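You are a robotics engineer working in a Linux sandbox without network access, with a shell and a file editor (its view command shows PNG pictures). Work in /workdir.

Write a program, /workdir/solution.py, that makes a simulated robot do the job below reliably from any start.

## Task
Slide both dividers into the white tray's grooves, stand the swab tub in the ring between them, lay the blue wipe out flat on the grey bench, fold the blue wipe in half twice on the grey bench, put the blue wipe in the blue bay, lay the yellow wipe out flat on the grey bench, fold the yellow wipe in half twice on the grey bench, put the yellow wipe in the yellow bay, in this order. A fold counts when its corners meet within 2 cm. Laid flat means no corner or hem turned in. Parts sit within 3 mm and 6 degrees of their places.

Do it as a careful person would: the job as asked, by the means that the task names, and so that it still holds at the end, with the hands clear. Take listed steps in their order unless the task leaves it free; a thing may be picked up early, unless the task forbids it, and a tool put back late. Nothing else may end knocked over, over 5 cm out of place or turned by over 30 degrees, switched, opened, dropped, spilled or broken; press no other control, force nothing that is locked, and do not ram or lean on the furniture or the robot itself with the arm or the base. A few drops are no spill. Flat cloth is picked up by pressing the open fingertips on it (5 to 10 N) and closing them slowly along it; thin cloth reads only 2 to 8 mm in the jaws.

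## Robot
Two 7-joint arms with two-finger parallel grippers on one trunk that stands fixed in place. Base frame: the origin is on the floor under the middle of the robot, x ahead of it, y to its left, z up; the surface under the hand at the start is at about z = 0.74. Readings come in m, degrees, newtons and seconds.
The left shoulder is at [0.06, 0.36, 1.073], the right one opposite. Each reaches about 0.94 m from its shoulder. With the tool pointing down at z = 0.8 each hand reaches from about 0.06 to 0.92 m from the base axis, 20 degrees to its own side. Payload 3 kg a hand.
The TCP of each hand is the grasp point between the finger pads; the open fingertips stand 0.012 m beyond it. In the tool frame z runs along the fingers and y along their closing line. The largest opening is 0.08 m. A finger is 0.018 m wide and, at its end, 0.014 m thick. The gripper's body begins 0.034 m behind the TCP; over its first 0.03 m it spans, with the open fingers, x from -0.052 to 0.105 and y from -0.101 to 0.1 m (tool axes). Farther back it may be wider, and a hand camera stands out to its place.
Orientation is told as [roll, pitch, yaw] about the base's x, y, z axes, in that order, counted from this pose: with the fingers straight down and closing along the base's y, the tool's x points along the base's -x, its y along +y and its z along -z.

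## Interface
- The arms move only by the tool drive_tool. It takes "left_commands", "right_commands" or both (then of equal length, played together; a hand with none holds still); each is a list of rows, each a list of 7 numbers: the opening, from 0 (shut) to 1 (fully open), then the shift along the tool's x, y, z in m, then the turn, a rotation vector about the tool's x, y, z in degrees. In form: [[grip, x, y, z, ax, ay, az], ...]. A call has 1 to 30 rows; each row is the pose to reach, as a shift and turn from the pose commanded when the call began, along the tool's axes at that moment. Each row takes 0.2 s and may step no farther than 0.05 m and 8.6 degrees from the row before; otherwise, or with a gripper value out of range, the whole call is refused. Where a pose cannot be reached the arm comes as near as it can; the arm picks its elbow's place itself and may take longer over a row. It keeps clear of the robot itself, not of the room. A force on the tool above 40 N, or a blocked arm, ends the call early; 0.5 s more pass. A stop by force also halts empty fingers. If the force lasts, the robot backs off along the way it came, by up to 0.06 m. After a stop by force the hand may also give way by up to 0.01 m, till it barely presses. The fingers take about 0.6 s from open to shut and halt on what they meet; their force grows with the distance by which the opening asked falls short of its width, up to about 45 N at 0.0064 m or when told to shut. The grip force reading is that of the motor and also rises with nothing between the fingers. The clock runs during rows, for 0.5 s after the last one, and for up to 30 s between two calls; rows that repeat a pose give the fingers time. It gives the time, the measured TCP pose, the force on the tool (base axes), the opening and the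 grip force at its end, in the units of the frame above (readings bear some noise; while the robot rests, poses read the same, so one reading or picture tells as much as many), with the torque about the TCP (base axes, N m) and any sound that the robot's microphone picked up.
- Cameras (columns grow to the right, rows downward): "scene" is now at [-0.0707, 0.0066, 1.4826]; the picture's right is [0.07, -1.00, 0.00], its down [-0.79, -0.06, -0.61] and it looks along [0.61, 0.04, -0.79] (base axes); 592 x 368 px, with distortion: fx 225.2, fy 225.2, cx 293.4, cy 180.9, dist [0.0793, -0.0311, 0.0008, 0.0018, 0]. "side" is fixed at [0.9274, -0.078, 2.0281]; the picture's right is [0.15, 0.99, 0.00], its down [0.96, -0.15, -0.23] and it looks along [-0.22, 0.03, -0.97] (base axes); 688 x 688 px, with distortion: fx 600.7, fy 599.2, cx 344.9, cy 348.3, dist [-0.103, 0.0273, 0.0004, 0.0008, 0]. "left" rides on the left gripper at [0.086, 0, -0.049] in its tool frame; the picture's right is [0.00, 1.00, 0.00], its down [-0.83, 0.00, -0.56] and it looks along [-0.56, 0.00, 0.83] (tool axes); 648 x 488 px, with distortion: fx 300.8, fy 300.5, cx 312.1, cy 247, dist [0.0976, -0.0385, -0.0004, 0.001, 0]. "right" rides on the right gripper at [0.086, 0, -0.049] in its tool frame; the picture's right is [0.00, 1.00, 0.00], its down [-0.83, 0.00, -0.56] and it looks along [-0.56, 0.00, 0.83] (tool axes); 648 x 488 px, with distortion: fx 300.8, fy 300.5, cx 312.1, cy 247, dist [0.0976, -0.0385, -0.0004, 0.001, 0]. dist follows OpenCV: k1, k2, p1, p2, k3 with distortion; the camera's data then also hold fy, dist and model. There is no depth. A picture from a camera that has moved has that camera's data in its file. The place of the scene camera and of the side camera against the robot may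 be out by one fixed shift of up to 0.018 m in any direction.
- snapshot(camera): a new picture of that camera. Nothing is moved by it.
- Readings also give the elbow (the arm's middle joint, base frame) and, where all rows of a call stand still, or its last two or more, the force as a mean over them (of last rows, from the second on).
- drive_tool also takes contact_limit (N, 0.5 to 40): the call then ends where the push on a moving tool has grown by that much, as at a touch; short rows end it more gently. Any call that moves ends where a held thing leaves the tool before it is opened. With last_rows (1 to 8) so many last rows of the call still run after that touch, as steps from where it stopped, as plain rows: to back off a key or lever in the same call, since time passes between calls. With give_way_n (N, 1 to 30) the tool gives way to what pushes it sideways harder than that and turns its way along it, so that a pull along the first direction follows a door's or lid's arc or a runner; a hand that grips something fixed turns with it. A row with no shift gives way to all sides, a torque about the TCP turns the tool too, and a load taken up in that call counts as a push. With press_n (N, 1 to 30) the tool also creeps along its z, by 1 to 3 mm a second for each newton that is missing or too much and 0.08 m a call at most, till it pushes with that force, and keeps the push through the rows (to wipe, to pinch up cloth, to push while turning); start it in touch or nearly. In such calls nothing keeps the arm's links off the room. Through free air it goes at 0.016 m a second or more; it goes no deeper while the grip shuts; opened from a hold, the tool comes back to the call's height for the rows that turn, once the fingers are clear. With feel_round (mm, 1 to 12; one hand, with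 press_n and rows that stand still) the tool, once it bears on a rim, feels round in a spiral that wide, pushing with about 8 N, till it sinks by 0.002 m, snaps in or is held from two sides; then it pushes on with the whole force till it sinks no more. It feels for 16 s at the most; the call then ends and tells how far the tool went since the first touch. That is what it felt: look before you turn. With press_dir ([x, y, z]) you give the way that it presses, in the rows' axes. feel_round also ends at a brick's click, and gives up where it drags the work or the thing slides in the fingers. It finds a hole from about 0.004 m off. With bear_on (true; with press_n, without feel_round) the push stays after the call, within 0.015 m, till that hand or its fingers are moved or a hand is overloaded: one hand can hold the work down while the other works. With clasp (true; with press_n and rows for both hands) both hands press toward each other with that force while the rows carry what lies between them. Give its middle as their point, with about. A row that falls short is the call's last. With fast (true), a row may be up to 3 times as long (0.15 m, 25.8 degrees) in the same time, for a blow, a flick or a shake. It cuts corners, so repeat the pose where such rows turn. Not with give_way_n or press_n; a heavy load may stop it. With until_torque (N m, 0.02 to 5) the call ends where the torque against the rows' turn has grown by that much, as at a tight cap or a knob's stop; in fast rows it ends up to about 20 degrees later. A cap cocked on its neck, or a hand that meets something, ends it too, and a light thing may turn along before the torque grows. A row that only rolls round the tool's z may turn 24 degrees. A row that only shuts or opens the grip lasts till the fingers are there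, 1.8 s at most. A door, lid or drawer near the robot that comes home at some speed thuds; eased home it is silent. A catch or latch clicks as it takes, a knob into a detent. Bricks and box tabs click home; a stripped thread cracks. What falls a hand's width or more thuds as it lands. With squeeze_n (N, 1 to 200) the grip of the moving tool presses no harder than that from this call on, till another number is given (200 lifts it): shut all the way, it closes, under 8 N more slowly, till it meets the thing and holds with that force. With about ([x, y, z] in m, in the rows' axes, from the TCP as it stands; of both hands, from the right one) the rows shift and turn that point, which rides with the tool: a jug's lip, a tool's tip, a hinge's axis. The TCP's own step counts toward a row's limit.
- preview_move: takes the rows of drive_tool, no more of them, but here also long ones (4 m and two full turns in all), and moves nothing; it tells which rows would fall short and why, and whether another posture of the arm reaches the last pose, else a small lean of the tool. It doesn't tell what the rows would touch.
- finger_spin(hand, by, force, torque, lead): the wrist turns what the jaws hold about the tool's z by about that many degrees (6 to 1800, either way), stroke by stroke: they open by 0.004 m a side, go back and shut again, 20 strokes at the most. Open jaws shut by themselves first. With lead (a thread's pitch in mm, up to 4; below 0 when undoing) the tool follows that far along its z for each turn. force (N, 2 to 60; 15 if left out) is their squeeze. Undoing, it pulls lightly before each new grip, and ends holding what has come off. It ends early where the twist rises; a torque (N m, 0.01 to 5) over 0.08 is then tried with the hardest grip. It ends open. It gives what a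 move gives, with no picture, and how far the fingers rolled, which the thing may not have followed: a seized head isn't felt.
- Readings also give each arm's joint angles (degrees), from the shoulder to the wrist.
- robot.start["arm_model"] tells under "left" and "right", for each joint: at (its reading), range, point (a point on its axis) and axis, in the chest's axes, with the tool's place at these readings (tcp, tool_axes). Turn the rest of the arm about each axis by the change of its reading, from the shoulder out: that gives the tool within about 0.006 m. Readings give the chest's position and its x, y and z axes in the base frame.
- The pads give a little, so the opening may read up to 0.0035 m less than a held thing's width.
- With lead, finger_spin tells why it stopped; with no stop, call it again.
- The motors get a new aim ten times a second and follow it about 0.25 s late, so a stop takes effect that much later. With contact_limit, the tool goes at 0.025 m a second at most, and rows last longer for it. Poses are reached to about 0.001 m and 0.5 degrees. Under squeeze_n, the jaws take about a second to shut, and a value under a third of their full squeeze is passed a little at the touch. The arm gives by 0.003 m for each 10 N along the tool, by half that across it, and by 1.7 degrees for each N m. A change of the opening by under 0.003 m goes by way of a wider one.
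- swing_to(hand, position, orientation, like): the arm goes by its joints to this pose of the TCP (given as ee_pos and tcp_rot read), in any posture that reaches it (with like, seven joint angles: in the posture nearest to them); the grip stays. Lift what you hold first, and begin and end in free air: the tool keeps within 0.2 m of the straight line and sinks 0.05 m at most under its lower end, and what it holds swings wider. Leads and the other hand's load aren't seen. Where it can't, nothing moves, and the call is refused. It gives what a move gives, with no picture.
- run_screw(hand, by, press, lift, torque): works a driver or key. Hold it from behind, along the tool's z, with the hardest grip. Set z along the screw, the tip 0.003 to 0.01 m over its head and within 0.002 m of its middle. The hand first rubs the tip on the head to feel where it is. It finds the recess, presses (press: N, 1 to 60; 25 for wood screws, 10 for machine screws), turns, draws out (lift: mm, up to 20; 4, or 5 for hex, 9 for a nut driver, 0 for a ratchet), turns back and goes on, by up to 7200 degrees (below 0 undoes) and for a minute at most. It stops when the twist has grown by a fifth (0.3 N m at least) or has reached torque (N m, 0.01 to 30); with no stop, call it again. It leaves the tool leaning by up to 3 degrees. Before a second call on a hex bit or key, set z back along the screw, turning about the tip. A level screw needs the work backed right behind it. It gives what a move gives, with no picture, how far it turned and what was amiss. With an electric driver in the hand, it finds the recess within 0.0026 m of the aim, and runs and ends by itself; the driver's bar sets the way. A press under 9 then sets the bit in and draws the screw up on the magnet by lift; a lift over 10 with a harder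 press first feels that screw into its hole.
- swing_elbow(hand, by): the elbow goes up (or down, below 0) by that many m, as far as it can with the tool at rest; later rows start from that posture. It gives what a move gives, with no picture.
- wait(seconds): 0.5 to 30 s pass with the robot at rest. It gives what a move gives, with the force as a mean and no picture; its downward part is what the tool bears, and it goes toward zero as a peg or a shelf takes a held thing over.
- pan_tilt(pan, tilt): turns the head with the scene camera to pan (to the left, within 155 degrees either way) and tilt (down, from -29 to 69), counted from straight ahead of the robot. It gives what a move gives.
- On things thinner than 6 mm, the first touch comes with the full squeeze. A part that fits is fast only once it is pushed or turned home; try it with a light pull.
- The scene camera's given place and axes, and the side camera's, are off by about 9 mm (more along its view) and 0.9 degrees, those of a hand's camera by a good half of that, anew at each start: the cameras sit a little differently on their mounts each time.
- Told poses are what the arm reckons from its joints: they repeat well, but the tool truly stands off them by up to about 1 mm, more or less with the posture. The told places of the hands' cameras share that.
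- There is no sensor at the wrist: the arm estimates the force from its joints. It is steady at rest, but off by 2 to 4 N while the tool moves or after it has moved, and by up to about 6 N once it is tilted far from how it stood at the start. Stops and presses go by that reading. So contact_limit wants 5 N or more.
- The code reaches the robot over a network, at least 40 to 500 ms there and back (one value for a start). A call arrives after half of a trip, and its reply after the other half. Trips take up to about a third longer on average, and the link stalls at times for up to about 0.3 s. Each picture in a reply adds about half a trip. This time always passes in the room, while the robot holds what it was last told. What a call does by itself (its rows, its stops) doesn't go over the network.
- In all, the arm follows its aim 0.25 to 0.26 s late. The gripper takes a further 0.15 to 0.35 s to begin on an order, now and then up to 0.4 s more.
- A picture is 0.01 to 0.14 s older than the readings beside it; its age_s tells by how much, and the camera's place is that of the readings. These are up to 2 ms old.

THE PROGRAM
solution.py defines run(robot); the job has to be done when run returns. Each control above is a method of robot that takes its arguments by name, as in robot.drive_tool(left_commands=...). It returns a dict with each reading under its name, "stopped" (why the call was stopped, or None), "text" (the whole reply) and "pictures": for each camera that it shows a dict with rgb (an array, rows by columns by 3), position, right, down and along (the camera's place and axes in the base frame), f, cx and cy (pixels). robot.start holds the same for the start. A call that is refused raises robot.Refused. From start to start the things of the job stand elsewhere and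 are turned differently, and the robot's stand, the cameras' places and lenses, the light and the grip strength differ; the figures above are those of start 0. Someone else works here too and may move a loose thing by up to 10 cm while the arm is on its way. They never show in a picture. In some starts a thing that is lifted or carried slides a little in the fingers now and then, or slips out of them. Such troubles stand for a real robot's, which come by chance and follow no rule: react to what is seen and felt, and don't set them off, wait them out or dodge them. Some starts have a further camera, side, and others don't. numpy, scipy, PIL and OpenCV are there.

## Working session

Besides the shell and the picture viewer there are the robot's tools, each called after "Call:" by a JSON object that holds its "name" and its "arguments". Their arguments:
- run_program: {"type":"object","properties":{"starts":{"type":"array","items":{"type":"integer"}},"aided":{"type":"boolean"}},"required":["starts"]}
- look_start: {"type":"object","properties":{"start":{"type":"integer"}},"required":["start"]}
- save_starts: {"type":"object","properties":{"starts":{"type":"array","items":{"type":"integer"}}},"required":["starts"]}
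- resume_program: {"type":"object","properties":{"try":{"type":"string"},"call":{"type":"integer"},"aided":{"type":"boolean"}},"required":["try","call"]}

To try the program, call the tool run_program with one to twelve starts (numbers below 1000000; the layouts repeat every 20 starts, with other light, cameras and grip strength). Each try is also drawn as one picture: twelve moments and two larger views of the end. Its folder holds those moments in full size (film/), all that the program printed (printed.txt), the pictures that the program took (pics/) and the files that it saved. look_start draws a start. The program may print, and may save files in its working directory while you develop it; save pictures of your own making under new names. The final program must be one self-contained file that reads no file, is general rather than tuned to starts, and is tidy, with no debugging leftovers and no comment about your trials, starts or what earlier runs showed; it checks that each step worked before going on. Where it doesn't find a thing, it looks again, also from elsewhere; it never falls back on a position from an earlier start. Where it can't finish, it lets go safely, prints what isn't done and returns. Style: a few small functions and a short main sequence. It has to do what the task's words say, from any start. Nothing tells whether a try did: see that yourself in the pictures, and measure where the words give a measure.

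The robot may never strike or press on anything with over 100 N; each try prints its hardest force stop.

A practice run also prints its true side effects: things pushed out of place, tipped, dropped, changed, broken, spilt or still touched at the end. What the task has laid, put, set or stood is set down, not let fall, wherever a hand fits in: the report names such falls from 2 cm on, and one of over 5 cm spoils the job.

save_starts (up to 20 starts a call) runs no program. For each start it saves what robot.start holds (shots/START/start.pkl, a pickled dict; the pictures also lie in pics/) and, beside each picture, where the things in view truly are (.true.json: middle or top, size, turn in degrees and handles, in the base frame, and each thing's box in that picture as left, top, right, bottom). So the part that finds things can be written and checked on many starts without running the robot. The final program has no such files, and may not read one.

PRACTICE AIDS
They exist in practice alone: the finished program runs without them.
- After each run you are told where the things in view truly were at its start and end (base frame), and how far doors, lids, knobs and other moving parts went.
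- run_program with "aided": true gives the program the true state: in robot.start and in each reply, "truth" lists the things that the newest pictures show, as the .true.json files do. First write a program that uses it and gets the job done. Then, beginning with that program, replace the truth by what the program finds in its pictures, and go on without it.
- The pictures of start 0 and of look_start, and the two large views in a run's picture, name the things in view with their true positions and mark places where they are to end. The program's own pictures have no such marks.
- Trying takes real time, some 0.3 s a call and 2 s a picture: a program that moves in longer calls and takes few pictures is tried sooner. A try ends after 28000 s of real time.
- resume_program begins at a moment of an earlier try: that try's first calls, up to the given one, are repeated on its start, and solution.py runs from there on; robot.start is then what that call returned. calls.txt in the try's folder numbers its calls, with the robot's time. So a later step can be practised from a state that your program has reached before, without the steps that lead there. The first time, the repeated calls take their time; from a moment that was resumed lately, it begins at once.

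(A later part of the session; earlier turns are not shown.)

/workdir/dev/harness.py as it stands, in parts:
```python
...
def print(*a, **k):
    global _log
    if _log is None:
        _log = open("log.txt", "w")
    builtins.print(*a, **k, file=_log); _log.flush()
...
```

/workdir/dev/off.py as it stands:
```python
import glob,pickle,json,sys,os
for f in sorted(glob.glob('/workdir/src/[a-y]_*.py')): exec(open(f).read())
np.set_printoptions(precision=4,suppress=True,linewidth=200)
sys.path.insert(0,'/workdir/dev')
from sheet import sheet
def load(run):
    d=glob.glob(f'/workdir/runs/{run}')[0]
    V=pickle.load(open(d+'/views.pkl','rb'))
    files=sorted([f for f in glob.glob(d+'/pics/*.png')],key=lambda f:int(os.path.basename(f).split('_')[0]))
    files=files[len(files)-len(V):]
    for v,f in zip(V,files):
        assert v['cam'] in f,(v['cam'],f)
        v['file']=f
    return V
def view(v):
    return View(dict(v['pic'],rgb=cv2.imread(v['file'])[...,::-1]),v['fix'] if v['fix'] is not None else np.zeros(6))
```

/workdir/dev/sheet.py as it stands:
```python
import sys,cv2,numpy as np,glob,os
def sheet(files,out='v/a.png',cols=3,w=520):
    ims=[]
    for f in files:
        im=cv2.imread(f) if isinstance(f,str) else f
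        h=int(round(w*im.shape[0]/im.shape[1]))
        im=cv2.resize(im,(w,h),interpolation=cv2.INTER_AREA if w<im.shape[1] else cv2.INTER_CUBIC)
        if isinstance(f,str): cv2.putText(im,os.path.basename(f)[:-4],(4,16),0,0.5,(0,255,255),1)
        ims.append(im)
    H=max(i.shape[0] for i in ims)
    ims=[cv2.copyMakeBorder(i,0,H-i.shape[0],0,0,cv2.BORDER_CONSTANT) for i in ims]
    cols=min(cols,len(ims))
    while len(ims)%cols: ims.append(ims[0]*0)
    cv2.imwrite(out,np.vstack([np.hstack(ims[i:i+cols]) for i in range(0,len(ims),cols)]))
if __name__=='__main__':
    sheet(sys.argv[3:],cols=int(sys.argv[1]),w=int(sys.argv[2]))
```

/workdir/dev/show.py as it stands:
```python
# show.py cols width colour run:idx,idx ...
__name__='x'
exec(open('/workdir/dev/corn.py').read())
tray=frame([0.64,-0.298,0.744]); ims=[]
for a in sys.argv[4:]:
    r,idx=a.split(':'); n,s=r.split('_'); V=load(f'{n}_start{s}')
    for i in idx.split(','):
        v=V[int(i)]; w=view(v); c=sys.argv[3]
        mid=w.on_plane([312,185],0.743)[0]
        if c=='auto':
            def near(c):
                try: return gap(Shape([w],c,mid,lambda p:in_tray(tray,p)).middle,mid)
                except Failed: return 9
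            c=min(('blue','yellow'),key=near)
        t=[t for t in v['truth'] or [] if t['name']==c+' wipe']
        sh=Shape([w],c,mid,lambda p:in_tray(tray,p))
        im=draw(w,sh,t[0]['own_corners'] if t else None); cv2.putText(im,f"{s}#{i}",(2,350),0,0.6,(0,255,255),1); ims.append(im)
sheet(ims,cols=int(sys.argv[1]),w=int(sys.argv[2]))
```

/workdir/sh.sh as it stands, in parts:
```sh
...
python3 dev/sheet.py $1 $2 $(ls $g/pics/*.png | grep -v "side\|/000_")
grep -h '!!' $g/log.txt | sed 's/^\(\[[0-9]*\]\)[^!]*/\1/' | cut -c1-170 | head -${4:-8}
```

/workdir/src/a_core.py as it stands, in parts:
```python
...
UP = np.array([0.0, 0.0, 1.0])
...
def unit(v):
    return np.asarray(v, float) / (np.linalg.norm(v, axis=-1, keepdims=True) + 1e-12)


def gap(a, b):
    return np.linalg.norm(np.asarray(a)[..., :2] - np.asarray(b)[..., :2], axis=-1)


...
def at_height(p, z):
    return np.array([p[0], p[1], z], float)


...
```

View /workdir/v/a.png

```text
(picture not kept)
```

```bash
cd /workdir; python3 dev/show.py 6 260 yellow 019_2:38,39,40,41 019_3:44,45,46,48 019_16:41,42,43,46 019_0:39,40 019_9:$(sed -n '/CYCLE yellow/,$p' runs/019_start9/events.txt | grep -o "see#[0-9]*" | cut -c5- | head -2 | paste -sd,) 019_14:$(sed -n '/CYCLE yellow/,$p' runs/019_start14/events.txt | grep -o "see#[0-9]*" | cut -c5- | head -2 | paste -sd,)
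```

```text
(no output)
```

View /workdir/v/a.png

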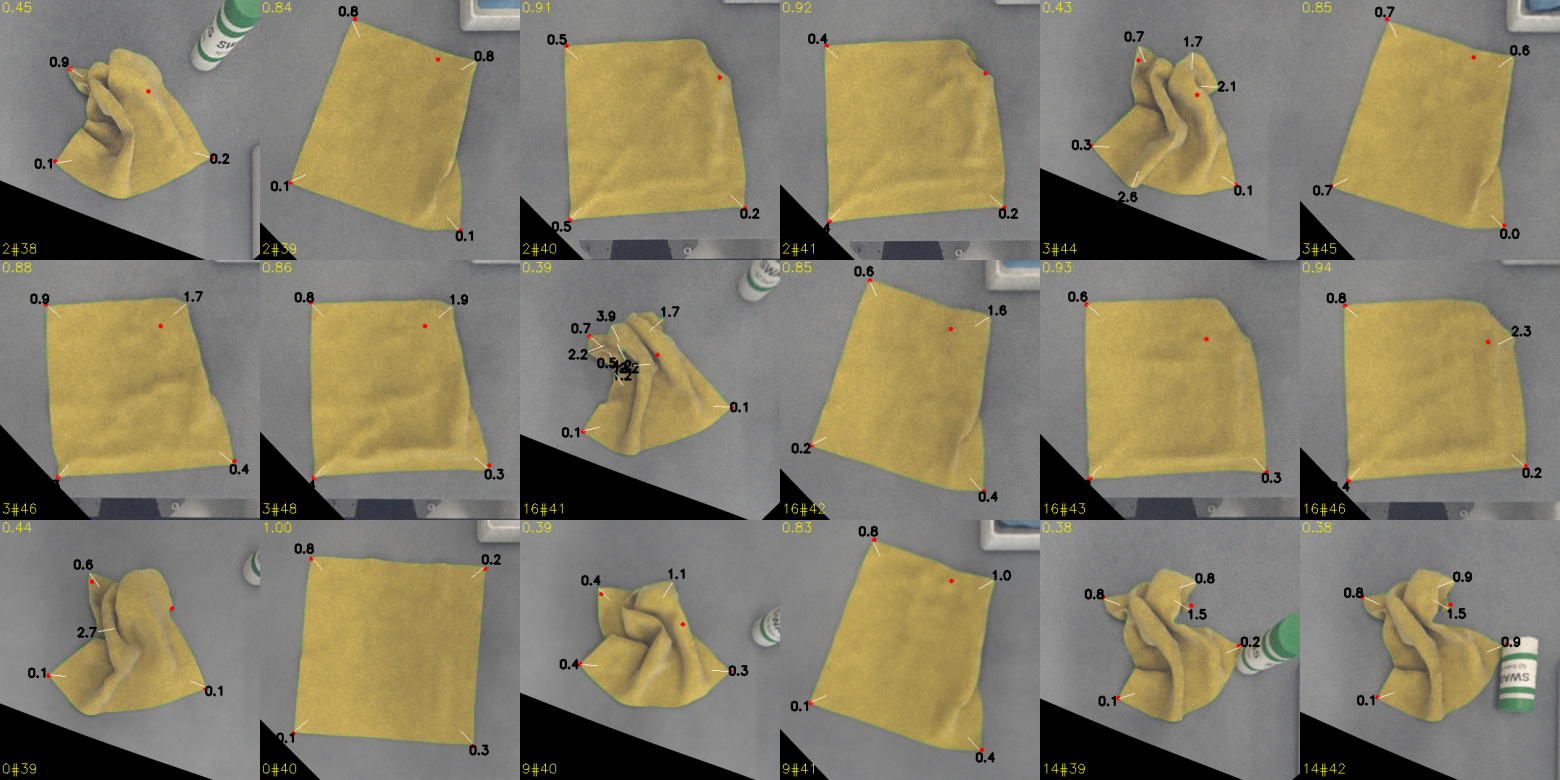

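```bash
cd /workdir && cat > dev/f2.py <<'E'
exec(open('/workdir/dev/off.py').read())
for d in sorted(glob.glob('runs/%s*'%sys.argv[1])):
    V=[v for v in load(d[5:])]
    seq=[]
    for n,v in enumerate(V):
        if v['cam']!='side': continue
        l,r=np.array(v['state']['left_ee_pos']),np.array(v['state']['right_ee_pos'])
        if gap(l,r)<0.13 or (len(seq)==5): seq.append((n,v,l,r))
        if len(seq)==6:
            out=[]
            for k,(n,v,l,r) in enumerate(seq):
                t=min([t for t in v['truth'] if 'own_corners' in t],key=lambda t:gap(t['centre'],l)); C=np.array(t['own_corners'])
                e=unit(at_height(l-r,0)); dd=np.cross(e,UP); a=(C-(l+r)/2)@dd
                if k==0:
                    far=sorted([i for i in range(4) if a[i]>0],key=lambda i:-C[i,2]); near=sorted([i for i in range(4) if a[i]<=0],key=lambda i:C[i,2]); o=far+near
                val=abs(a) if k<3 else (l[2]-C[:,2] if k==3 else a-a.min())
                out.append(str(np.round(1000*val[o]).astype(int)))
            print(d[9:],seq[0][0],*out,'e',np.round(1000*((C-C.mean(0))@e)[o]).astype(int),'z',np.round(1000*(C[o,2]-.74)).astype(int),t['top_z']); seq=[]
E
python3 dev/f2.py 019
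```

```text
start0 25 [118 113 132 126] [ 91  89 106  98] [ 90  87 101  92] [110 110 126 109] [57 52 40  0] [58 50 32  0] e [ -9 -12  12  10] z [15  6  1  1] 0.762
start0 53 [111 120 129 133] [72 82 93 97] [62 74 91 93] [ 82 100 115 111] [ 0 10 20 14] [0 3 9 1] e [ 4  0  1 -6] z [7 6 4 1] 0.774
start14 25 [122 118 126 123] [ 96  95 104  97] [94 91 97 90] [109 111 124 110] [12 11 18  0] [12 10 18  0] e [  6   2 -10   1] z [6 1 3 1] 0.76
start14 59 [119 125 117 124] [ 93 102  94  97] [87 96 87 91] [106 122 112 110] [ 8 15  6  0] [ 7 14  5  0] e [-1  6  2 -7] z [13 11 12  1] 0.763
start16 27 [118 111 131 128] [84 80 97 91] [80 76 92 82] [ 99  99 122 101] [ 3  0 23  0] [ 5  1 23  0] e [ 0  2  4 -6] z [10  7  4  1] 0.76
start2 24 [120 114 129 124] [84 79 92 85] [79 74 87 76] [ 97  97 114  96] [14 10 16  0] [14 12 18  0] e [  3   5   3 -10] z [24 18 18  1] 0.764
start3 30 [120 114 127 123] [84 80 91 86] [80 76 86 81] [ 99  99 112  99] [ 9  8 15  0] [11  8 13  0] e [  5   1 -10   5] z [10  8  5  1] 0.757
start9 26 [120 111 130 124] [ 94  92 104  96] [90 87 98 90] [110 113 120 106] [17 16 19  0] [16 15 19  0] e [ 3 -4 -4  6] z [13  6  5  1] 0.765
start9 59 [112 124 121 125] [75 88 85 88] [65 79 88 90] [ 85 102 124  94] [ 4 14 33  0] [ 9 17 36  0] e [  2   1   8 -11] z [16  7  3  1] 0.776
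```

```bash
cd /workdir && wc -l dev/x_*.py; ls -tr dev/x_*.py | paste -sd' '; ls runs | head -24 | paste -sd' '; cat dev/x_cl3.py dev/x_cl4.py | cut -c1-200; for r in 005 006 007 008 009 010; do echo == $r; cat runs/${r}_*/printed.txt | cut -c1-110 | head -12; done
```

```text
   26 dev/x_air.py
   56 dev/x_cl1.py
   73 dev/x_cl2.py
   43 dev/x_cl3.py
   22 dev/x_cl4.py
   25 dev/x_cl5.py
   10 dev/x_cl6.py
   19 dev/x_cl7.py
   16 dev/x_cl8.py
  191 dev/x_common.py
   13 dev/x_cyc.py
   52 dev/x_drag.py
   64 dev/x_mid.py
   10 dev/x_parts.py
   75 dev/x_sd.py
   67 dev/x_slide.py
  762 total
dev/x_parts.py dev/x_cl1.py dev/x_cl2.py dev/x_cl3.py dev/x_cl4.py dev/x_cl5.py dev/x_cl6.py dev/x_cl7.py dev/x_cl8.py dev/x_air.py dev/x_sd.py dev/x_common.py dev/x_mid.py dev/x_slide.py dev/x_drag.py dev/x_cyc.py
002_start0 003_start0 003_start1 003_start13 003_start2 004_start0 004_start12 004_start13 004_start17 005_start0 006_start0 006_start2 006_start3 006_start4 006_start7 006_start8 007_start7 008_start7 009_start7 010_start0 010_start2 010_start3 010_start4 010_start7

def pinch(rig, poses, opening=0.04, z=0.7515):
    for h in poses: rig.opening[h] = opening
    rig.follow({h: [shifted(p, UP * (0.82 - p[2, 3])), shifted(p, UP * (0.77 - p[2, 3]))] for h, p in poses.items()})
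    rig.follow({h: [shifted(p, UP * (z - p[2, 3]))] for h, p in poses.items()}, step=0.005)
    f = [rig.state[h + "_force"][2] for h in poses]
    rig.grip(list(poses), 0.0, 3)
    note("pinch F", f, [rig.state[h + "_force"][2] for h in poses], "z", [rig.place(h)[2] for h in poses], "w", [rig.width(h) for h in poses])

def top(rig, c):
    rig.opening["left"] = OPEN
    rig.follow({"left": [shifted(rig.pose("left"), 0.06 * UP), viewpoint([c[0], c[1], BENCH], c[2], -90, 25)], "right": [shifted(rig.pose("right"), 0.06 * UP), tool([0.42, -0.32, 0.98], 45)]})
    rig.look("left")

def experiment(rig):
    C, m = corners_of("yellow", "flat")
    a, b = (C[1] + C[2]) / 2, (C[0] + C[3]) / 2
    e = unit(at_height(b - a, 0)); d = np.cross(UP, e)
    P = {"left": tool(a + 0.018 * e, heading(e)), "right": tool(b - 0.018 * e, heading(-e))}
    pinch(rig, P)
    P = {h: rig.pose(h) for h in HANDS}
    rig.follow({h: [shifted(P[h], 0.135 * UP), shifted(P[h], 0.135 * UP + 0.08 * d)] for h in HANDS}, step=0.025)
    rig.look("left"); corners_of("yellow", "hang")
    rig.follow({h: [shifted(P[h], z * UP + s * d) for s, z in ((0.05, 0.10), (-0.04, 0.03), (-0.09, 0.006))] for h in HANDS}, step=0.02)
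    rig.look("left")
    rig.grip(HANDS, 0.04, 1)
    rig.look("left")
    rig.follow({h: [shifted(rig.pose(h), 0.06 * UP)] for h in HANDS})
    top(rig, (m[0] - 0.04, m[1], 0.22))
    C, m = corners_of("yellow", "fold1")
    e = unit(at_height(C[0] + C[3] - C[1] - C[2], 0)); d = np.cross(UP, e)
    a = C.mean(0) - 0.056 * d
    pinch(rig, {"left": tool(a, heading(d))}, 0.05, 0.7525)
    p = rig.pose("left")
    rig.move("left", shifted(p, 0.135 * UP), shifted(p, 0.135 * UP + 0.08 * e), step=0.025)
    rig.look("left"); corners_of("yellow", "hang")
    rig.move("left", *[shifted(p, z * UP + s * e) for s, z in ((0.05, 0.10), (-0.04, 0.03), (-0.09, 0.008))], step=0.02)
    rig.look("left")
    rig.grip(["left"], 0.04, 1)
    rig.look("left")
    rig.move("left", shifted(rig.pose("left"), 0.06 * UP))
    top(rig, (m[0], m[1] + 0.04, 0.2))
    C, m = corners_of("yellow", "fold2")

def experiment(rig):
    fold1(rig, -1)
    for lean in (0, 10, 20):
        for sep in (0.13, 0.11, 0.09, 0.075):
            for X in (0.42,):
                t = preview(rig, {h: [tool([X, 0.05 + SIDE[h] * sep / 2, 0.8], -90 * SIDE[h], -lean)] for h in HANDS})
                note(lean, sep, t[:130].replace("\n", "|"))
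    rig.follow({"left": [tool([0.36, 0.15, 0.86], 0)], "right": [tool([0.42, -0.32, 0.98], 45)]})
    C, m = corners_of("yellow", "fold1")
    a, b = (C[1] + C[2]) / 2, (C[0] + C[3]) / 2
    e = unit(at_height(b - a, 0)); d = np.cross(UP, e)
    for t, z, op in ((0.15, 0.752, 0.04), (0.85, 0.7505, 0.04), (0.38, 0.749, 0.04), (0.62, 0.752, 0.06)):
        p = tool(a + t * (b - a) + 0.025 * d, heading(d))
        pinch(rig, {"left": p}, op, z)
        rig.move("left", shifted(rig.pose("left"), 0.03 * UP))
        note("w", rig.width("left"))
        rig.look("left")
        rig.move("left", tool(at_height(p[:3, 3], 0.7535), heading(d)), step=0.01)
        rig.grip(["left"], op, 2)
        rig.move("left", shifted(rig.pose("left"), 0.05 * UP))
        rig.look("left")
== 005
yellow [[0.743, 0.062, 0.741], [0.78, 0.173, 0.764], [0.65, 0.233, 0.741], [0.632, 0.016, 0.745]] 0.43 0.786
yellow [[0.529, -0.047, 0.818], [0.582, 0.175, 0.852], [0.546, 0.165, 1.043], [0.553, -0.058, 1.048]] 0.19 1.0
yellow [[0.516, -0.078, 0.743], [0.517, 0.167, 0.741], [0.283, 0.17, 0.751], [0.275, -0.068, 0.75]] 0.97 0.753
yellow [[0.505, -0.085, 0.741], [0.506, 0.16, 0.741], [0.48, 0.152, 0.754], [0.481, -0.076, 0.749]] 0.43 0.762
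real 162 elbows [0.3372, -0.369]
== 006
start d01,12,23,30,02,13 [119, 145, 218, 120, 195, 217] 0.43 0.786
flat d01,12,23,30,02,13 [244, 238, 236, 240, 341, 337] 0.96 0.75
w 0.0 0.0
fold1 d01,12,23,30,02,13 [244, 239, 235, 243, 344, 336] 0.97 0.748
w 0.0013
fold2 d01,12,23,30,02,13 [214, 217, 27, 246, 243, 196] 0.53 0.774
w 0.0057
lifted d01,12,23,30,02,13 [67, 87, 11, 90, 86, 82] 0.2 0.922
put d01,12,23,30,02,13 [93, 152, 24, 105, 121, 129] 0.37 0.777
real 287 elbows [0.365, -0.3661]
start d01,12,23,30,02,13 [113, 130, 217, 127, 161, 232] 0.46 0.786
flat d01,12,23,30,02,13 [143, 184, 167, 84, 237, 73] 0.44 0.78
== 007
flat d01,12,23,30,02,13 [245, 241, 243, 237, 349, 335] 0.98 0.751
pinch F [6.2, 9.5] [6.4, 10.5] z [np.float64(0.7539), np.float64(0.7537)] w [0.0025, 0.0022]
hang d01,12,23,30,02,13 [244, 14, 244, 18, 252, 237] 0.09 0.885
fold1 d01,12,23,30,02,13 [244, 10, 247, 10, 253, 238] 0.51 0.752
pinch F [3.3] [4.4] z [np.float64(0.7543)] w [0.0029]
hang d01,12,23,30,02,13 [36, 31, 34, 12, 38, 25] 0.09 0.897
fold2 d01,12,23,30,02,13 [26, 45, 27, 10, 26, 20] 0.26 0.777
real 89 elbows [0.322, -0.3642]
== 008
flat d01,12,23,30,02,13 [245, 241, 243, 237, 349, 335] 0.98 0.751
pinch  F [8.1, 7.6] [8.8, 7.2] z [0.7538, 0.754] w [0.0029, 0.0043]
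0 0.13 every row is in reach
0 0.11 every row is in reach
0 0.09 left hand would fall short: row 1 (row 1: the arm would meet the other arm; short by 0.004 m and 0.0 de
0 0.075 left hand would fall short: row 1 (row 1: the arm would meet the other arm; short by 0.018 m and 1.0 d
10 0.13 every row is in reach
10 0.11 every row is in reach
10 0.09 every row is in reach
10 0.075 every row is in reach
20 0.13 every row is in reach
20 0.11 every row is in reach
== 009
10 [(-75, 'ok'), (-60, 'ok'), (-45, 'ok'), (-30, 'ok'), (30, 'ok'), (45, 'ok'), (60, 'ok')]
18 [(-75, 'ok'), (-60, 'ok'), (-45, 'ok'), (-30, 'ok'), (30, 'ok'), (45, 'ok'), (60, 'ok')]
wide [(-89, 'ok'), (-75, 'ok'), (-60, 'ok'), (-45, 'ok'), (45, 'ok'), (60, 'ok'), (75, 'ok')]
fold1 d01,12,23,30,02,13 [246, 10, 246, 12, 254, 239] 0.51 0.752
pinch  F [8.7] [6.9] z [0.7544] w [0.0097]
hang d01,12,23,30,02,13 [160, 122, 39, 59, 87, 142] 0.19 0.887
before T2diag spread [136, 113, 11, 121, 116, 113] 0.3 0.774
pinch  F [5.7] [5.0] z [0.7555] w [0.004]
before T2edge spread [140, 100, 15, 134, 120, 106] 0.29 0.779
pinch  F [9.1] [7.7] z [0.757] w [0.0043]
before T4 spread [202, 87, 76, 110, 181, 129] 0.31 0.786
pinch  F [12.4] [10.6] z [0.7576] w [0.0047]
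== 010
pinch  F [7.0, 4.7] [6.1, 4.8] z [0.7537, 0.7539] w [0.004, 0.0015]
flat d01,12,23,30,02,13 [246, 236, 227, 242, 340, 332] 0.95 0.751
pinch  F [4.4, 4.9] [11.6, 4.3] z [0.7541, 0.7538] w [0.002, 0.0026]
fold1 d01,12,23,30,02,13 [246, 9, 247, 7, 253, 240] 0.5 0.76
pinch  F [5.0, 10.3] [7.7, 8.8] z [0.7542, 0.7552] w [0.0042, 0.0022]
hang spread [20, 48, 58, 58, 56, 70] 0.1 0.887
before diag spread [6, 47, 54, 64, 51, 66] 0.29 0.771
pinch  F [7.6] [7.5] z [0.756] w [0.0053]
end spread [115, 23, 115, 43, 131, 105] 0.33 0.769
real 199 elbows [0.5269, -0.297]
pinch  F [4.5, 3.6] [4.6, 3.4] z [0.7544, 0.754] w [0.0027, 0.0019]
flat d01,12,23,30,02,13 [245, 224, 233, 238, 337, 328] 0.94 0.763
```

```bash
cd /workdir && cat dev/x_sd.py | cut -c1-220; sed -n 1,26p dev/x_air.py | cut -c1-160 | head -8; for r in 012 013 014; do echo == $r; for f in runs/${r}_*/printed.txt; do grep -v "^pinch\|^real" $f | cut -c1-120 | head -7; echo; done | head -34; done
```

```text
def spread3(rig):
    t = true("yellow wipe")[0]; C, m = np.array(t["own_corners"]), np.array(t["centre"])
    P = {}
    for h, i in (("left", 2), ("right", 3)):
        d = unit(at_height(m - C[i], 0))
        P[h] = tool(C[i] + 0.022 * d, heading(d))
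    pinch(rig, P)
    rig.follow({h: [shifted(rig.pose(h), 0.26 * UP)] for h in HANDS})
    def at(x, z, half=0.106):
        return {h: tool([x, 0.03 + SIDE[h] * half, z], -45 * SIDE[h]) for h in HANDS}
    both(rig, [at(0.6, 1.01)])
    both(rig, [at(0.58, 0.97), at(0.45, 0.82), at(0.38, 0.77), at(0.32, 0.757), at(0.32, 0.7525)], step=0.025)
    rig.grip(HANDS, 0.04, 2)
    both(rig, [at(0.30, 0.753, 0.126)], step=0.005)
    rise(rig, 0.04)

def unfurl(rig, u, opening, shift, rows=6):
    cmds = {h + "_commands": [row(opening * t, rig.pose(h), shifted(rig.pose(h), u * t * shift)) for t in [*np.linspace(0, 1, rows + 1)[1:], 1]] for h in HANDS}
    rig.state = rig.robot.drive_tool(**cmds)
    rig.opening = {h: opening for h in HANDS}

def drape(rig, edge, half, theta, lean, theta2, hem, opening, m, zp, zl, target, still):
    """edge: middle of the end to take; hem: where the other end is to lie"""
    pinch(rig, pair(edge - (m + opening / 2) * axis(theta), half, theta, lean), opening, zp, rows=5)
    L = 0.245 - m - opening
    u = axis(theta2)
    def at(s, z):
        return pair(hem + s * u + (0.754 + z) * UP, half, theta2, lean)
    both(rig, [pair(at_height(edge - 0.08 * axis(theta), 0.77 + L), half, theta, lean)] + [pair(hem + 0.03 * u + (0.77 + L) * UP, half, t, lean) for t in np.linspace(theta, theta2, 4)[2:]], step=0.03)
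    vecs("hang")
    both(rig, [at(0.02, L - 0.01), at(-0.6 * L, 0.25 * L), at(-L, 0.008)], step=0.02)
    b, th = target("laid", theta2)
    c0 = (rig.place("left") + rig.place("right")) / 2
    r = 0.1225 - m - opening
    def goal(b, th):
        return at_height(b - (m + opening * (1 if still else 0.5)) * axis(th), 0)
    g = goal(b, th); c0 = at_height(c0, 0)
    both(rig, [pair(c0 + t * (g - c0) + (0.758 + z) * UP, half, theta2 + t * (th - theta2), lean) for t, z in ((0.15, 0.55 * r), (0.5, 0.75 * r), (0.85, 0.55 * r), (1.04, 0.02))], step=0.02)
    b, _ = target("over", theta2)
    g = goal(b, th)
    both(rig, [pair(g + zl * UP, half, th, lean)], step=0.006)
    rig.look("right")
    f = [rig.state[h + "_force"][2] for h in HANDS]
    unfurl(rig, axis(th), opening, opening / 2 if still else 0)
    note("unfurl F", f, [rig.state[h + "_force"][2] for h in HANDS])
    rise(rig, 0.07)
    rig.look("right")

def target1(tag, theta):
    C, _ = vecs(tag); print(C)
    return (C[2] + C[3]) / 2, heading(C[2] - C[3]) - 90

def experiment(rig):
    k = [0, 2, 3, 4, 7].index(layout(rig))
    spread3(rig)
    C, m = vecs("flat")
    drape(rig, (C[0] + C[1]) / 2, gap(C[0], C[1]) / 2 - 0.014, heading(C[1] - C[0]) - 90, 0, -75, np.array([0.45, -0.04, 0]), 0.04, 0.018, 0.7515, 0.753, target1, k % 2 == 0)
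    C, m = vecs("fold1")
    theta = heading(C[1] + C[2] - C[0] - C[3])
    stack = (C[1] + C[2]) / 2
    both(rig, [pair([0.48, 0.03, 0.83], 0.1, t, 3) for t in (-45, -15, theta)])
    op = 0.06
    def target2(tag, th):
        C, _ = vecs(tag)
        b = at_height((C[0] + C[3]) / 2, 0)
        v = at_height(rig.place("right"), 0) - 0.015 * axis(th + 90) - (op + 0.018) * axis(th)
        if tag == "laid":
            target2.th = th + 2 * wrap(heading(b - v) - th)
            note("skew", round(target2.th - th, 1))
        return b + 0.065 * axis(target2.th + 90), target2.th
    drape(rig, stack + 0.065 * axis(theta + 90), 0.05, theta, 6, 10, np.array([0.53, 0.03, 0]), op, 0.018, 0.7515, 0.755, target2, k % 2 == 0)
    rig.follow({"left": [tool([0.55, 0.2, 0.85], -70), tool([0.6, 0.3, 0.95], -30)], "right": [tool([0.45, 0.0, 0.85], 70), tool([0.45, 0.02, 0.87], 30)]})
    view_from(rig, "right", [0.47, 0.03])
    vecs("fold2"); square_of("yellow")

def experiment(rig):
    k = [0, 2].index(layout(rig))
    def home():
        rig.follow({h: [tool([0.5, 0.24 * SIDE[h], 1.0], -50 * SIDE[h])] for h in HANDS})
        for h in HANDS:
            if SIDE[h] * rig.state[h + "_elbow"][1] > 0.37:
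                rig.state = rig.robot.swing_elbow(hand=h, by=0.2)
== 012
flat 01:[243,-3,0] 32:[235,-6,3] 12:[12,240,9] 03:[20,243,6] 0.98 0.75
hang 01:[241,-26,3] 32:[236,-13,1] 12:[8,20,0] 03:[13,7,2] 0.08 0.885
fold1 01:[245,-9,0] 32:[238,-8,5] 12:[6,4,13] 03:[13,3,8] 0.51 0.754
hang 01:[15,-5,1] 32:[42,-12,-13] 12:[22,1,5] 03:[-5,8,19] 0.07 0.889
fold2 01:[1,-5,2] 32:[23,-20,13] 12:[2,-1,11] 03:[-20,14,0] 0.27 0.758

flat 01:[240,7,0] 32:[242,4,-2] 12:[5,237,5] 03:[3,240,7] 0.97 0.748
hang 01:[238,-12,-16] 32:[243,7,0] 12:[13,17,0] 03:[8,-2,-16] 0.11 0.885
fold1 01:[242,34,-6] 32:[242,7,-2] 12:[15,5,6] 03:[15,32,2] 0.52 0.763
hang 01:[20,20,10] 32:[35,-21,-21] 12:[15,-3,-11] 03:[0,38,20] 0.08 0.883
fold2 01:[-6,24,3] 32:[30,-28,9] 12:[16,-9,6] 03:[-20,43,0] 0.28 0.766

flat 01:[246,-10,0] 32:[229,8,-6] 12:[9,238,7] 03:[26,220,13] 0.94 0.754
hang 01:[244,-13,-12] 32:[235,-14,0] 12:[15,20,0] 03:[24,21,-12] 0.11 0.886
fold1 01:[246,9,-2] 32:[235,-2,-14] 12:[15,5,6] 03:[26,16,18] 0.54 0.761
hang 01:[14,36,23] 32:[19,18,0] 12:[1,26,4] 03:[-4,44,27] 0.09 0.883
fold2 01:[-13,42,1] 32:[63,22,5] 12:[18,13,4] 03:[-58,33,0] 0.29 0.772

laid 01:[244,0,-3] 32:[236,-5,6] 12:[3,224,15] 03:[11,229,6] 0.91 0.756
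flat 01:[243,-4,-3] 32:[240,-2,-6] 12:[9,234,4] 03:[12,232,7] 0.95 0.753
hang 01:[243,1,-21] 32:[243,-7,-3] 12:[14,14,1] 03:[14,22,-17] 0.11 0.886
fold1 01:[245,27,0] 32:[244,3,-5] 12:[16,7,4] 03:[17,31,9] 0.5 0.769
hang 01:[2,12,27] 32:[33,-4,-13] 12:[10,12,-10] 03:[-21,28,30] 0.09 0.888
fold2 01:[-23,20,4] 32:[46,20,2] 12:[15,10,-2] 03:[-54,10,0] 0.27 0.766

laid 01:[244,-4,0] 32:[239,-12,-5] 12:[10,227,0] 03:[15,235,5] 0.94 0.754
flat 01:[244,-4,0] 32:[239,-12,-5] 12:[10,227,0] 03:[15,235,5] 0.94 0.754
hang 01:[241,-15,18] 32:[242,-23,-11] 12:[-5,3,-27] 03:[-6,11,2] 0.12 0.887
fold1 01:[234,-19,1] 32:[245,4,-6] 12:[4,29,-1] 03:[-7,6,6] 0.52 0.754
hang 01:[16,-2,-10] 32:[18,20,5] 12:[-6,34,18] 03:[-8,12,3] 0.09 0.889
fold2 01:[17,1,0] 32:[6,18,0] 12:[-15,30,0] 03:[-4,13,0] 0.3 0.758

== 013
0.105 0 -45 0.06 0.28/-0.25 e0 t1.4|0.31/-0.32 e1 t1.7|0.30/-0.24 e1 t1.9
0.105 0 -60 0.06 0.27/-0.25 e0 t1.6|0.29/-0.32 e0 t1.7|0.29/-0.23 e1 t1.9
0.105 0 -75 0.06 0.29/-0.24 e1 t2.7|0.30/-0.32 e2 t2.4|0.33/-0.22 e1 t3.2
0.105 0 -90 0.06 0.31/-0.24 e1 t1.8|0.34/-0.31 e2 t2.4|0.38/-0.21 e0 t1.9
0.105 0 45 0.06 0.21/-0.28 e1 t2.0|0.50/-0.29 e0 t2.3|0.21/-0.29 e1 t2.4
  swing left [0.114, 0.398, 1.393] [-107, 13, 129, 153, -16, 35, -53]
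0.105 0 60 0.06 0.23/-0.28 e0 t1.5|0.49/-0.28 e0 t1.8|0.21/-0.29 e1 t2.7

0.05 5 0 0.06 0.28/-0.24 e0 t1.9|0.40/-0.29 e1 t3.0|0.34/-0.24 e1 t1.9
  swing left [0.1139, 0.4018, 1.3919] [-108, 13, 128, 154, -10, 32, -59]
0.05 12 0 0.06 0.38/-0.24 e1 t2.3|0.45/-0.29 e1 t1.9|0.35/-0.24 e1 t2.0
  swing left [0.115, 0.421, 1.389] [-105, 16, 123, 157, -4, 28, -67]
0.05 5 -30 0.06 0.25/-0.27 e49 t2.2|0.30/-0.30 e5 t1.6|0.30/-0.30 e206 t1.0
  swing left [0.1048, 0.3881, 1.395] [-118, 11, 140, 155, -6, 31, -62]
0.05 12 -30 0.06 0.22/-0.27 e48 t1.5|0.28/-0.31 e2 t1.5|0.29/-0.29 e123 t2.3

== 014
flat 01:[-5,243,-9] 32:[-9,242,-11] 12:[-240,-5,1] 03:[-236,-4,3] 0.97 0.753
hang 01:[235,65,9] 32:[236,57,-18] 12:[-10,5,-173] 03:[-11,13,-146] 0.09 0.954
laid 01:[232,78,-3] 32:[242,50,4] 12:[36,-163,2] 03:[26,-135,-5] 0.77 0.762
over 01:[239,34,0] 32:[240,50,2] 12:[13,-56,0] 03:[12,-72,-2] 0.48 0.777
unfurl F [5.1, 9.2] [5.5, 7.1]
fold1 01:[243,0,0] 32:[242,17,1] 12:[4,-57,-1] 03:[5,-74,-2] 0.51 0.764
hang 01:[16,18,145] 32:[3,2,185] 12:[9,-57,26] 03:[22,-41,-14] 0.13 0.947

flat 01:[-12,242,-5] 32:[-12,236,-9] 12:[-240,-5,5] 03:[-240,1,9] 0.98 0.755
hang 01:[233,72,-3] 32:[220,82,0] 12:[-7,25,-169] 03:[6,15,-172] 0.09 0.954
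laid 01:[233,63,-1] 32:[235,65,-2] 12:[37,-114,-1] 03:[35,-116,0] 0.71 0.76
over 01:[231,79,-1] 32:[235,63,-1] 12:[10,-33,-1] 03:[6,-17,-1] 0.46 0.777
unfurl F [5.4, 6.4] [1.1, 0.3]
fold1 01:[225,87,-5] 32:[237,52,0] 12:[7,-37,-1] 03:[-5,-2,-6] 0.5 0.76
hang 01:[32,17,148] 32:[35,2,132] 12:[26,-14,-27] 03:[23,1,-11] 0.12 0.947

flat 01:[-6,245,0] 32:[0,243,-2] 12:[-240,1,1] 03:[-246,3,3] 0.98 0.75
hang 01:[236,61,0] 32:[233,73,-2] 12:[5,6,-174] 03:[8,-6,-172] 0.11 0.954
laid 01:[237,62,0] 32:[237,-13,-1] 12:[46,-160,-2] 03:[46,-85,-1] 0.74 0.762
over 01:[244,-16,-1] 32:[217,-94,1] 12:[-7,-101,0] 03:[20,-23,-2] 0.55 0.777
unfurl F [5.9, 8.0] [6.2, 7.6]
fold1 01:[244,-16,0] 32:[215,-98,1] 12:[-12,-101,-1] 03:[17,-19,-2] 0.56 0.757
hang 01:[244,-14,-1] 32:[216,-94,1] 12:[-13,-99,0] 03:[15,-19,-2] 0.56 0.757

flat 01:[-2,242,-2] 32:[4,244,-5] 12:[-237,7,6] 03:[-243,5,9] 0.98 0.752
hang 01:[234,64,0] 32:[239,54,-1] 12:[6,7,-171] 03:[1,17,-170] 0.11 0.954
laid 01:[237,61,0] 32:[240,62,4] 12:[46,-159,2] 03:[43,-160,-2] 0.8 0.762
over 01:[235,61,0] 32:[237,56,4] 12:[13,-41,1] 03:[11,-36,-3] 0.46 0.776
unfurl F [3.6, 6.8] [1.4, -1.4]
fold1 01:[236,58,-1] 32:[235,53,1] 12:[10,-42,-1] 03:[11,-37,-3] 0.51 0.757
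hang 01:[14,30,152] 32:[0,4,158] 12:[9,-43,6] 03:[23,-17,0] 0.11 0.948
```

```bash
cd /workdir && for s in 1 4 7; do grep -v "snap\|^EV" runs/019_start$s/log.txt | sed 's/ ey[-0-9.]* j\[[^]]*\]//g; s/\]\[[-0-9.,]*\] F/] F/g' | grep -B3 -m${N:-40} " w0.000[0-9]\| w0.0 \| w0.0$" | awk '/^--/{n=0} {n++} n<=5' | cut -c1-200; done; echo; grep -v "snap\|^EV" runs/019_start14/log.txt | sed 's/ ey[-0-9.]* j\[[^]]*\]//g; s/\]\[[-0-9.,]*\] F/] F/g' | grep -B3 -m1 "w0.0024.*w0.0024" | cut -c1-200
```

```text
[62] t117.5  l:[0.2731,0.0873,0.754] F[0.4,-0.9,4.6] w0.0399 r:[0.2848,-0.1216,0.7541] F[-2.3,-0.4,7.3] w0.0402
[63] t118.3  l:[0.273,0.087,0.7539] F[0.1,-0.6,5.9] w0.0399 r:[0.2844,-0.1211,0.754] F[-0.4,1.6,7.9] w0.0402
[64] t121.9  l:[0.2724,0.0878,0.754] F[1.7,0.1,4.6] w0.0102 r:[0.2845,-0.1211,0.7544] F[-0.7,0.8,2.4] w0.0093  !! stopped in row 3 (right hand): the force on the tool passed its limit at 40 N (the rea
[65] t127.6  l:[0.2722,0.0876,0.7542] F[0.7,0.1,3.1] w0.0027 r:[0.2844,-0.1211,0.7543] F[-0.6,0.7,1.6] w0.0
--
[88] t177.1  l:[0.3742,0.0838,0.7728] F[0.7,-1.8,2.0] w0.0396 r:[0.3885,-0.1127,0.7727] F[-0.6,4.1,0.9] w0.0396
[89] t179.0  l:[0.3749,0.0848,0.7537] F[2.4,-1.0,5.0] w0.0396 r:[0.3897,-0.1132,0.7538] F[-4.8,0.4,19.4] w0.0396
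[90] t179.9  l:[0.3755,0.0845,0.7535] F[-1.4,1.5,20.4] w0.0396 r:[0.3894,-0.1135,0.7549] F[-3.1,0.8,1.9] w0.0396
[91] t187.4  l:[0.3751,0.0835,0.7536] F[2.5,-2.7,7.3] w0.0027 r:[0.3893,-0.1133,0.7554] F[-0.6,2.8,0.6] w0.0
[82] t143.6  l:[0.3644,0.1079,0.7718] F[0.4,0.9,-0.4] w0.0397 r:[0.3879,-0.0912,0.7717] F[1.2,0.9,-2.2] w0.0395
[83] t145.0  l:[0.3643,0.1069,0.7534] F[-0.8,-0.1,9.8] w0.0397 r:[0.3875,-0.0917,0.7543] F[-0.5,1.1,0.0] w0.0395
[84] t145.8  l:[0.3639,0.1069,0.7537] F[1.0,-0.2,0.8] w0.0397 r:[0.3877,-0.0915,0.754] F[-1.3,0.5,7.2] w0.0395
[85] t152.8  l:[0.3636,0.107,0.754] F[-0.4,0.1,-0.2] w0.0 r:[0.3872,-0.0906,0.7538] F[-3.3,-1.6,9.1] w0.0027
[87] t154.1  l:[0.3644,0.1078,0.7831] F[1.3,0.8,-1.3] w0.0 r:[0.3876,-0.0924,0.7805] F[-0.9,-1.6,-1.0] w0.0027
[54] t119.3  l:[0.2656,0.0894,0.754] F[-0.2,-0.5,1.0] w0.04 r:[0.2868,-0.1185,0.7542] F[0.2,-2.0,3.6] w0.04
[55] t120.3  l:[0.2649,0.0891,0.7539] F[0.6,0.4,4.2] w0.04 r:[0.2867,-0.1184,0.7543] F[0.9,-0.2,2.5] w0.04
[56] t121.6  l:[0.2647,0.0893,0.7537] F[-1.6,4.3,10.4] w0.0295 r:[0.2863,-0.1182,0.7544] F[1.1,-1.2,0.3] w0.0302  !! stopped in row 1 (left hand): the force on the tool passed its limit at 40 N (the r
[57] t128.0  l:[0.2646,0.089,0.7544] F[-1.5,0.1,0.0] w0.0029 r:[0.2864,-0.1184,0.7547] F[-0.1,-0.9,0.5] w0.0007

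[55] t110.2  l:[0.3797,0.0839,0.7714] F[0.6,1.9,-0.2] w0.0399 r:[0.3985,-0.1146,0.7716] F[0.8,-0.9,1.6] w0.0402
[56] t111.5  l:[0.3788,0.0838,0.7534] F[1.6,-0.1,1.7] w0.0399 r:[0.3976,-0.115,0.7542] F[0.2,-2.6,6.1] w0.0402
[57] t112.3  l:[0.3787,0.0837,0.7532] F[2.1,0.3,4.9] w0.0399 r:[0.3977,-0.115,0.7541] F[-0.6,-3.0,8.4] w0.0402
[58] t120.2  l:[0.3785,0.0833,0.7531] F[1.6,1.5,5.8] w0.0024 r:[0.3983,-0.1146,0.7541] F[-1.4,-3.1,9.5] w0.0024
```

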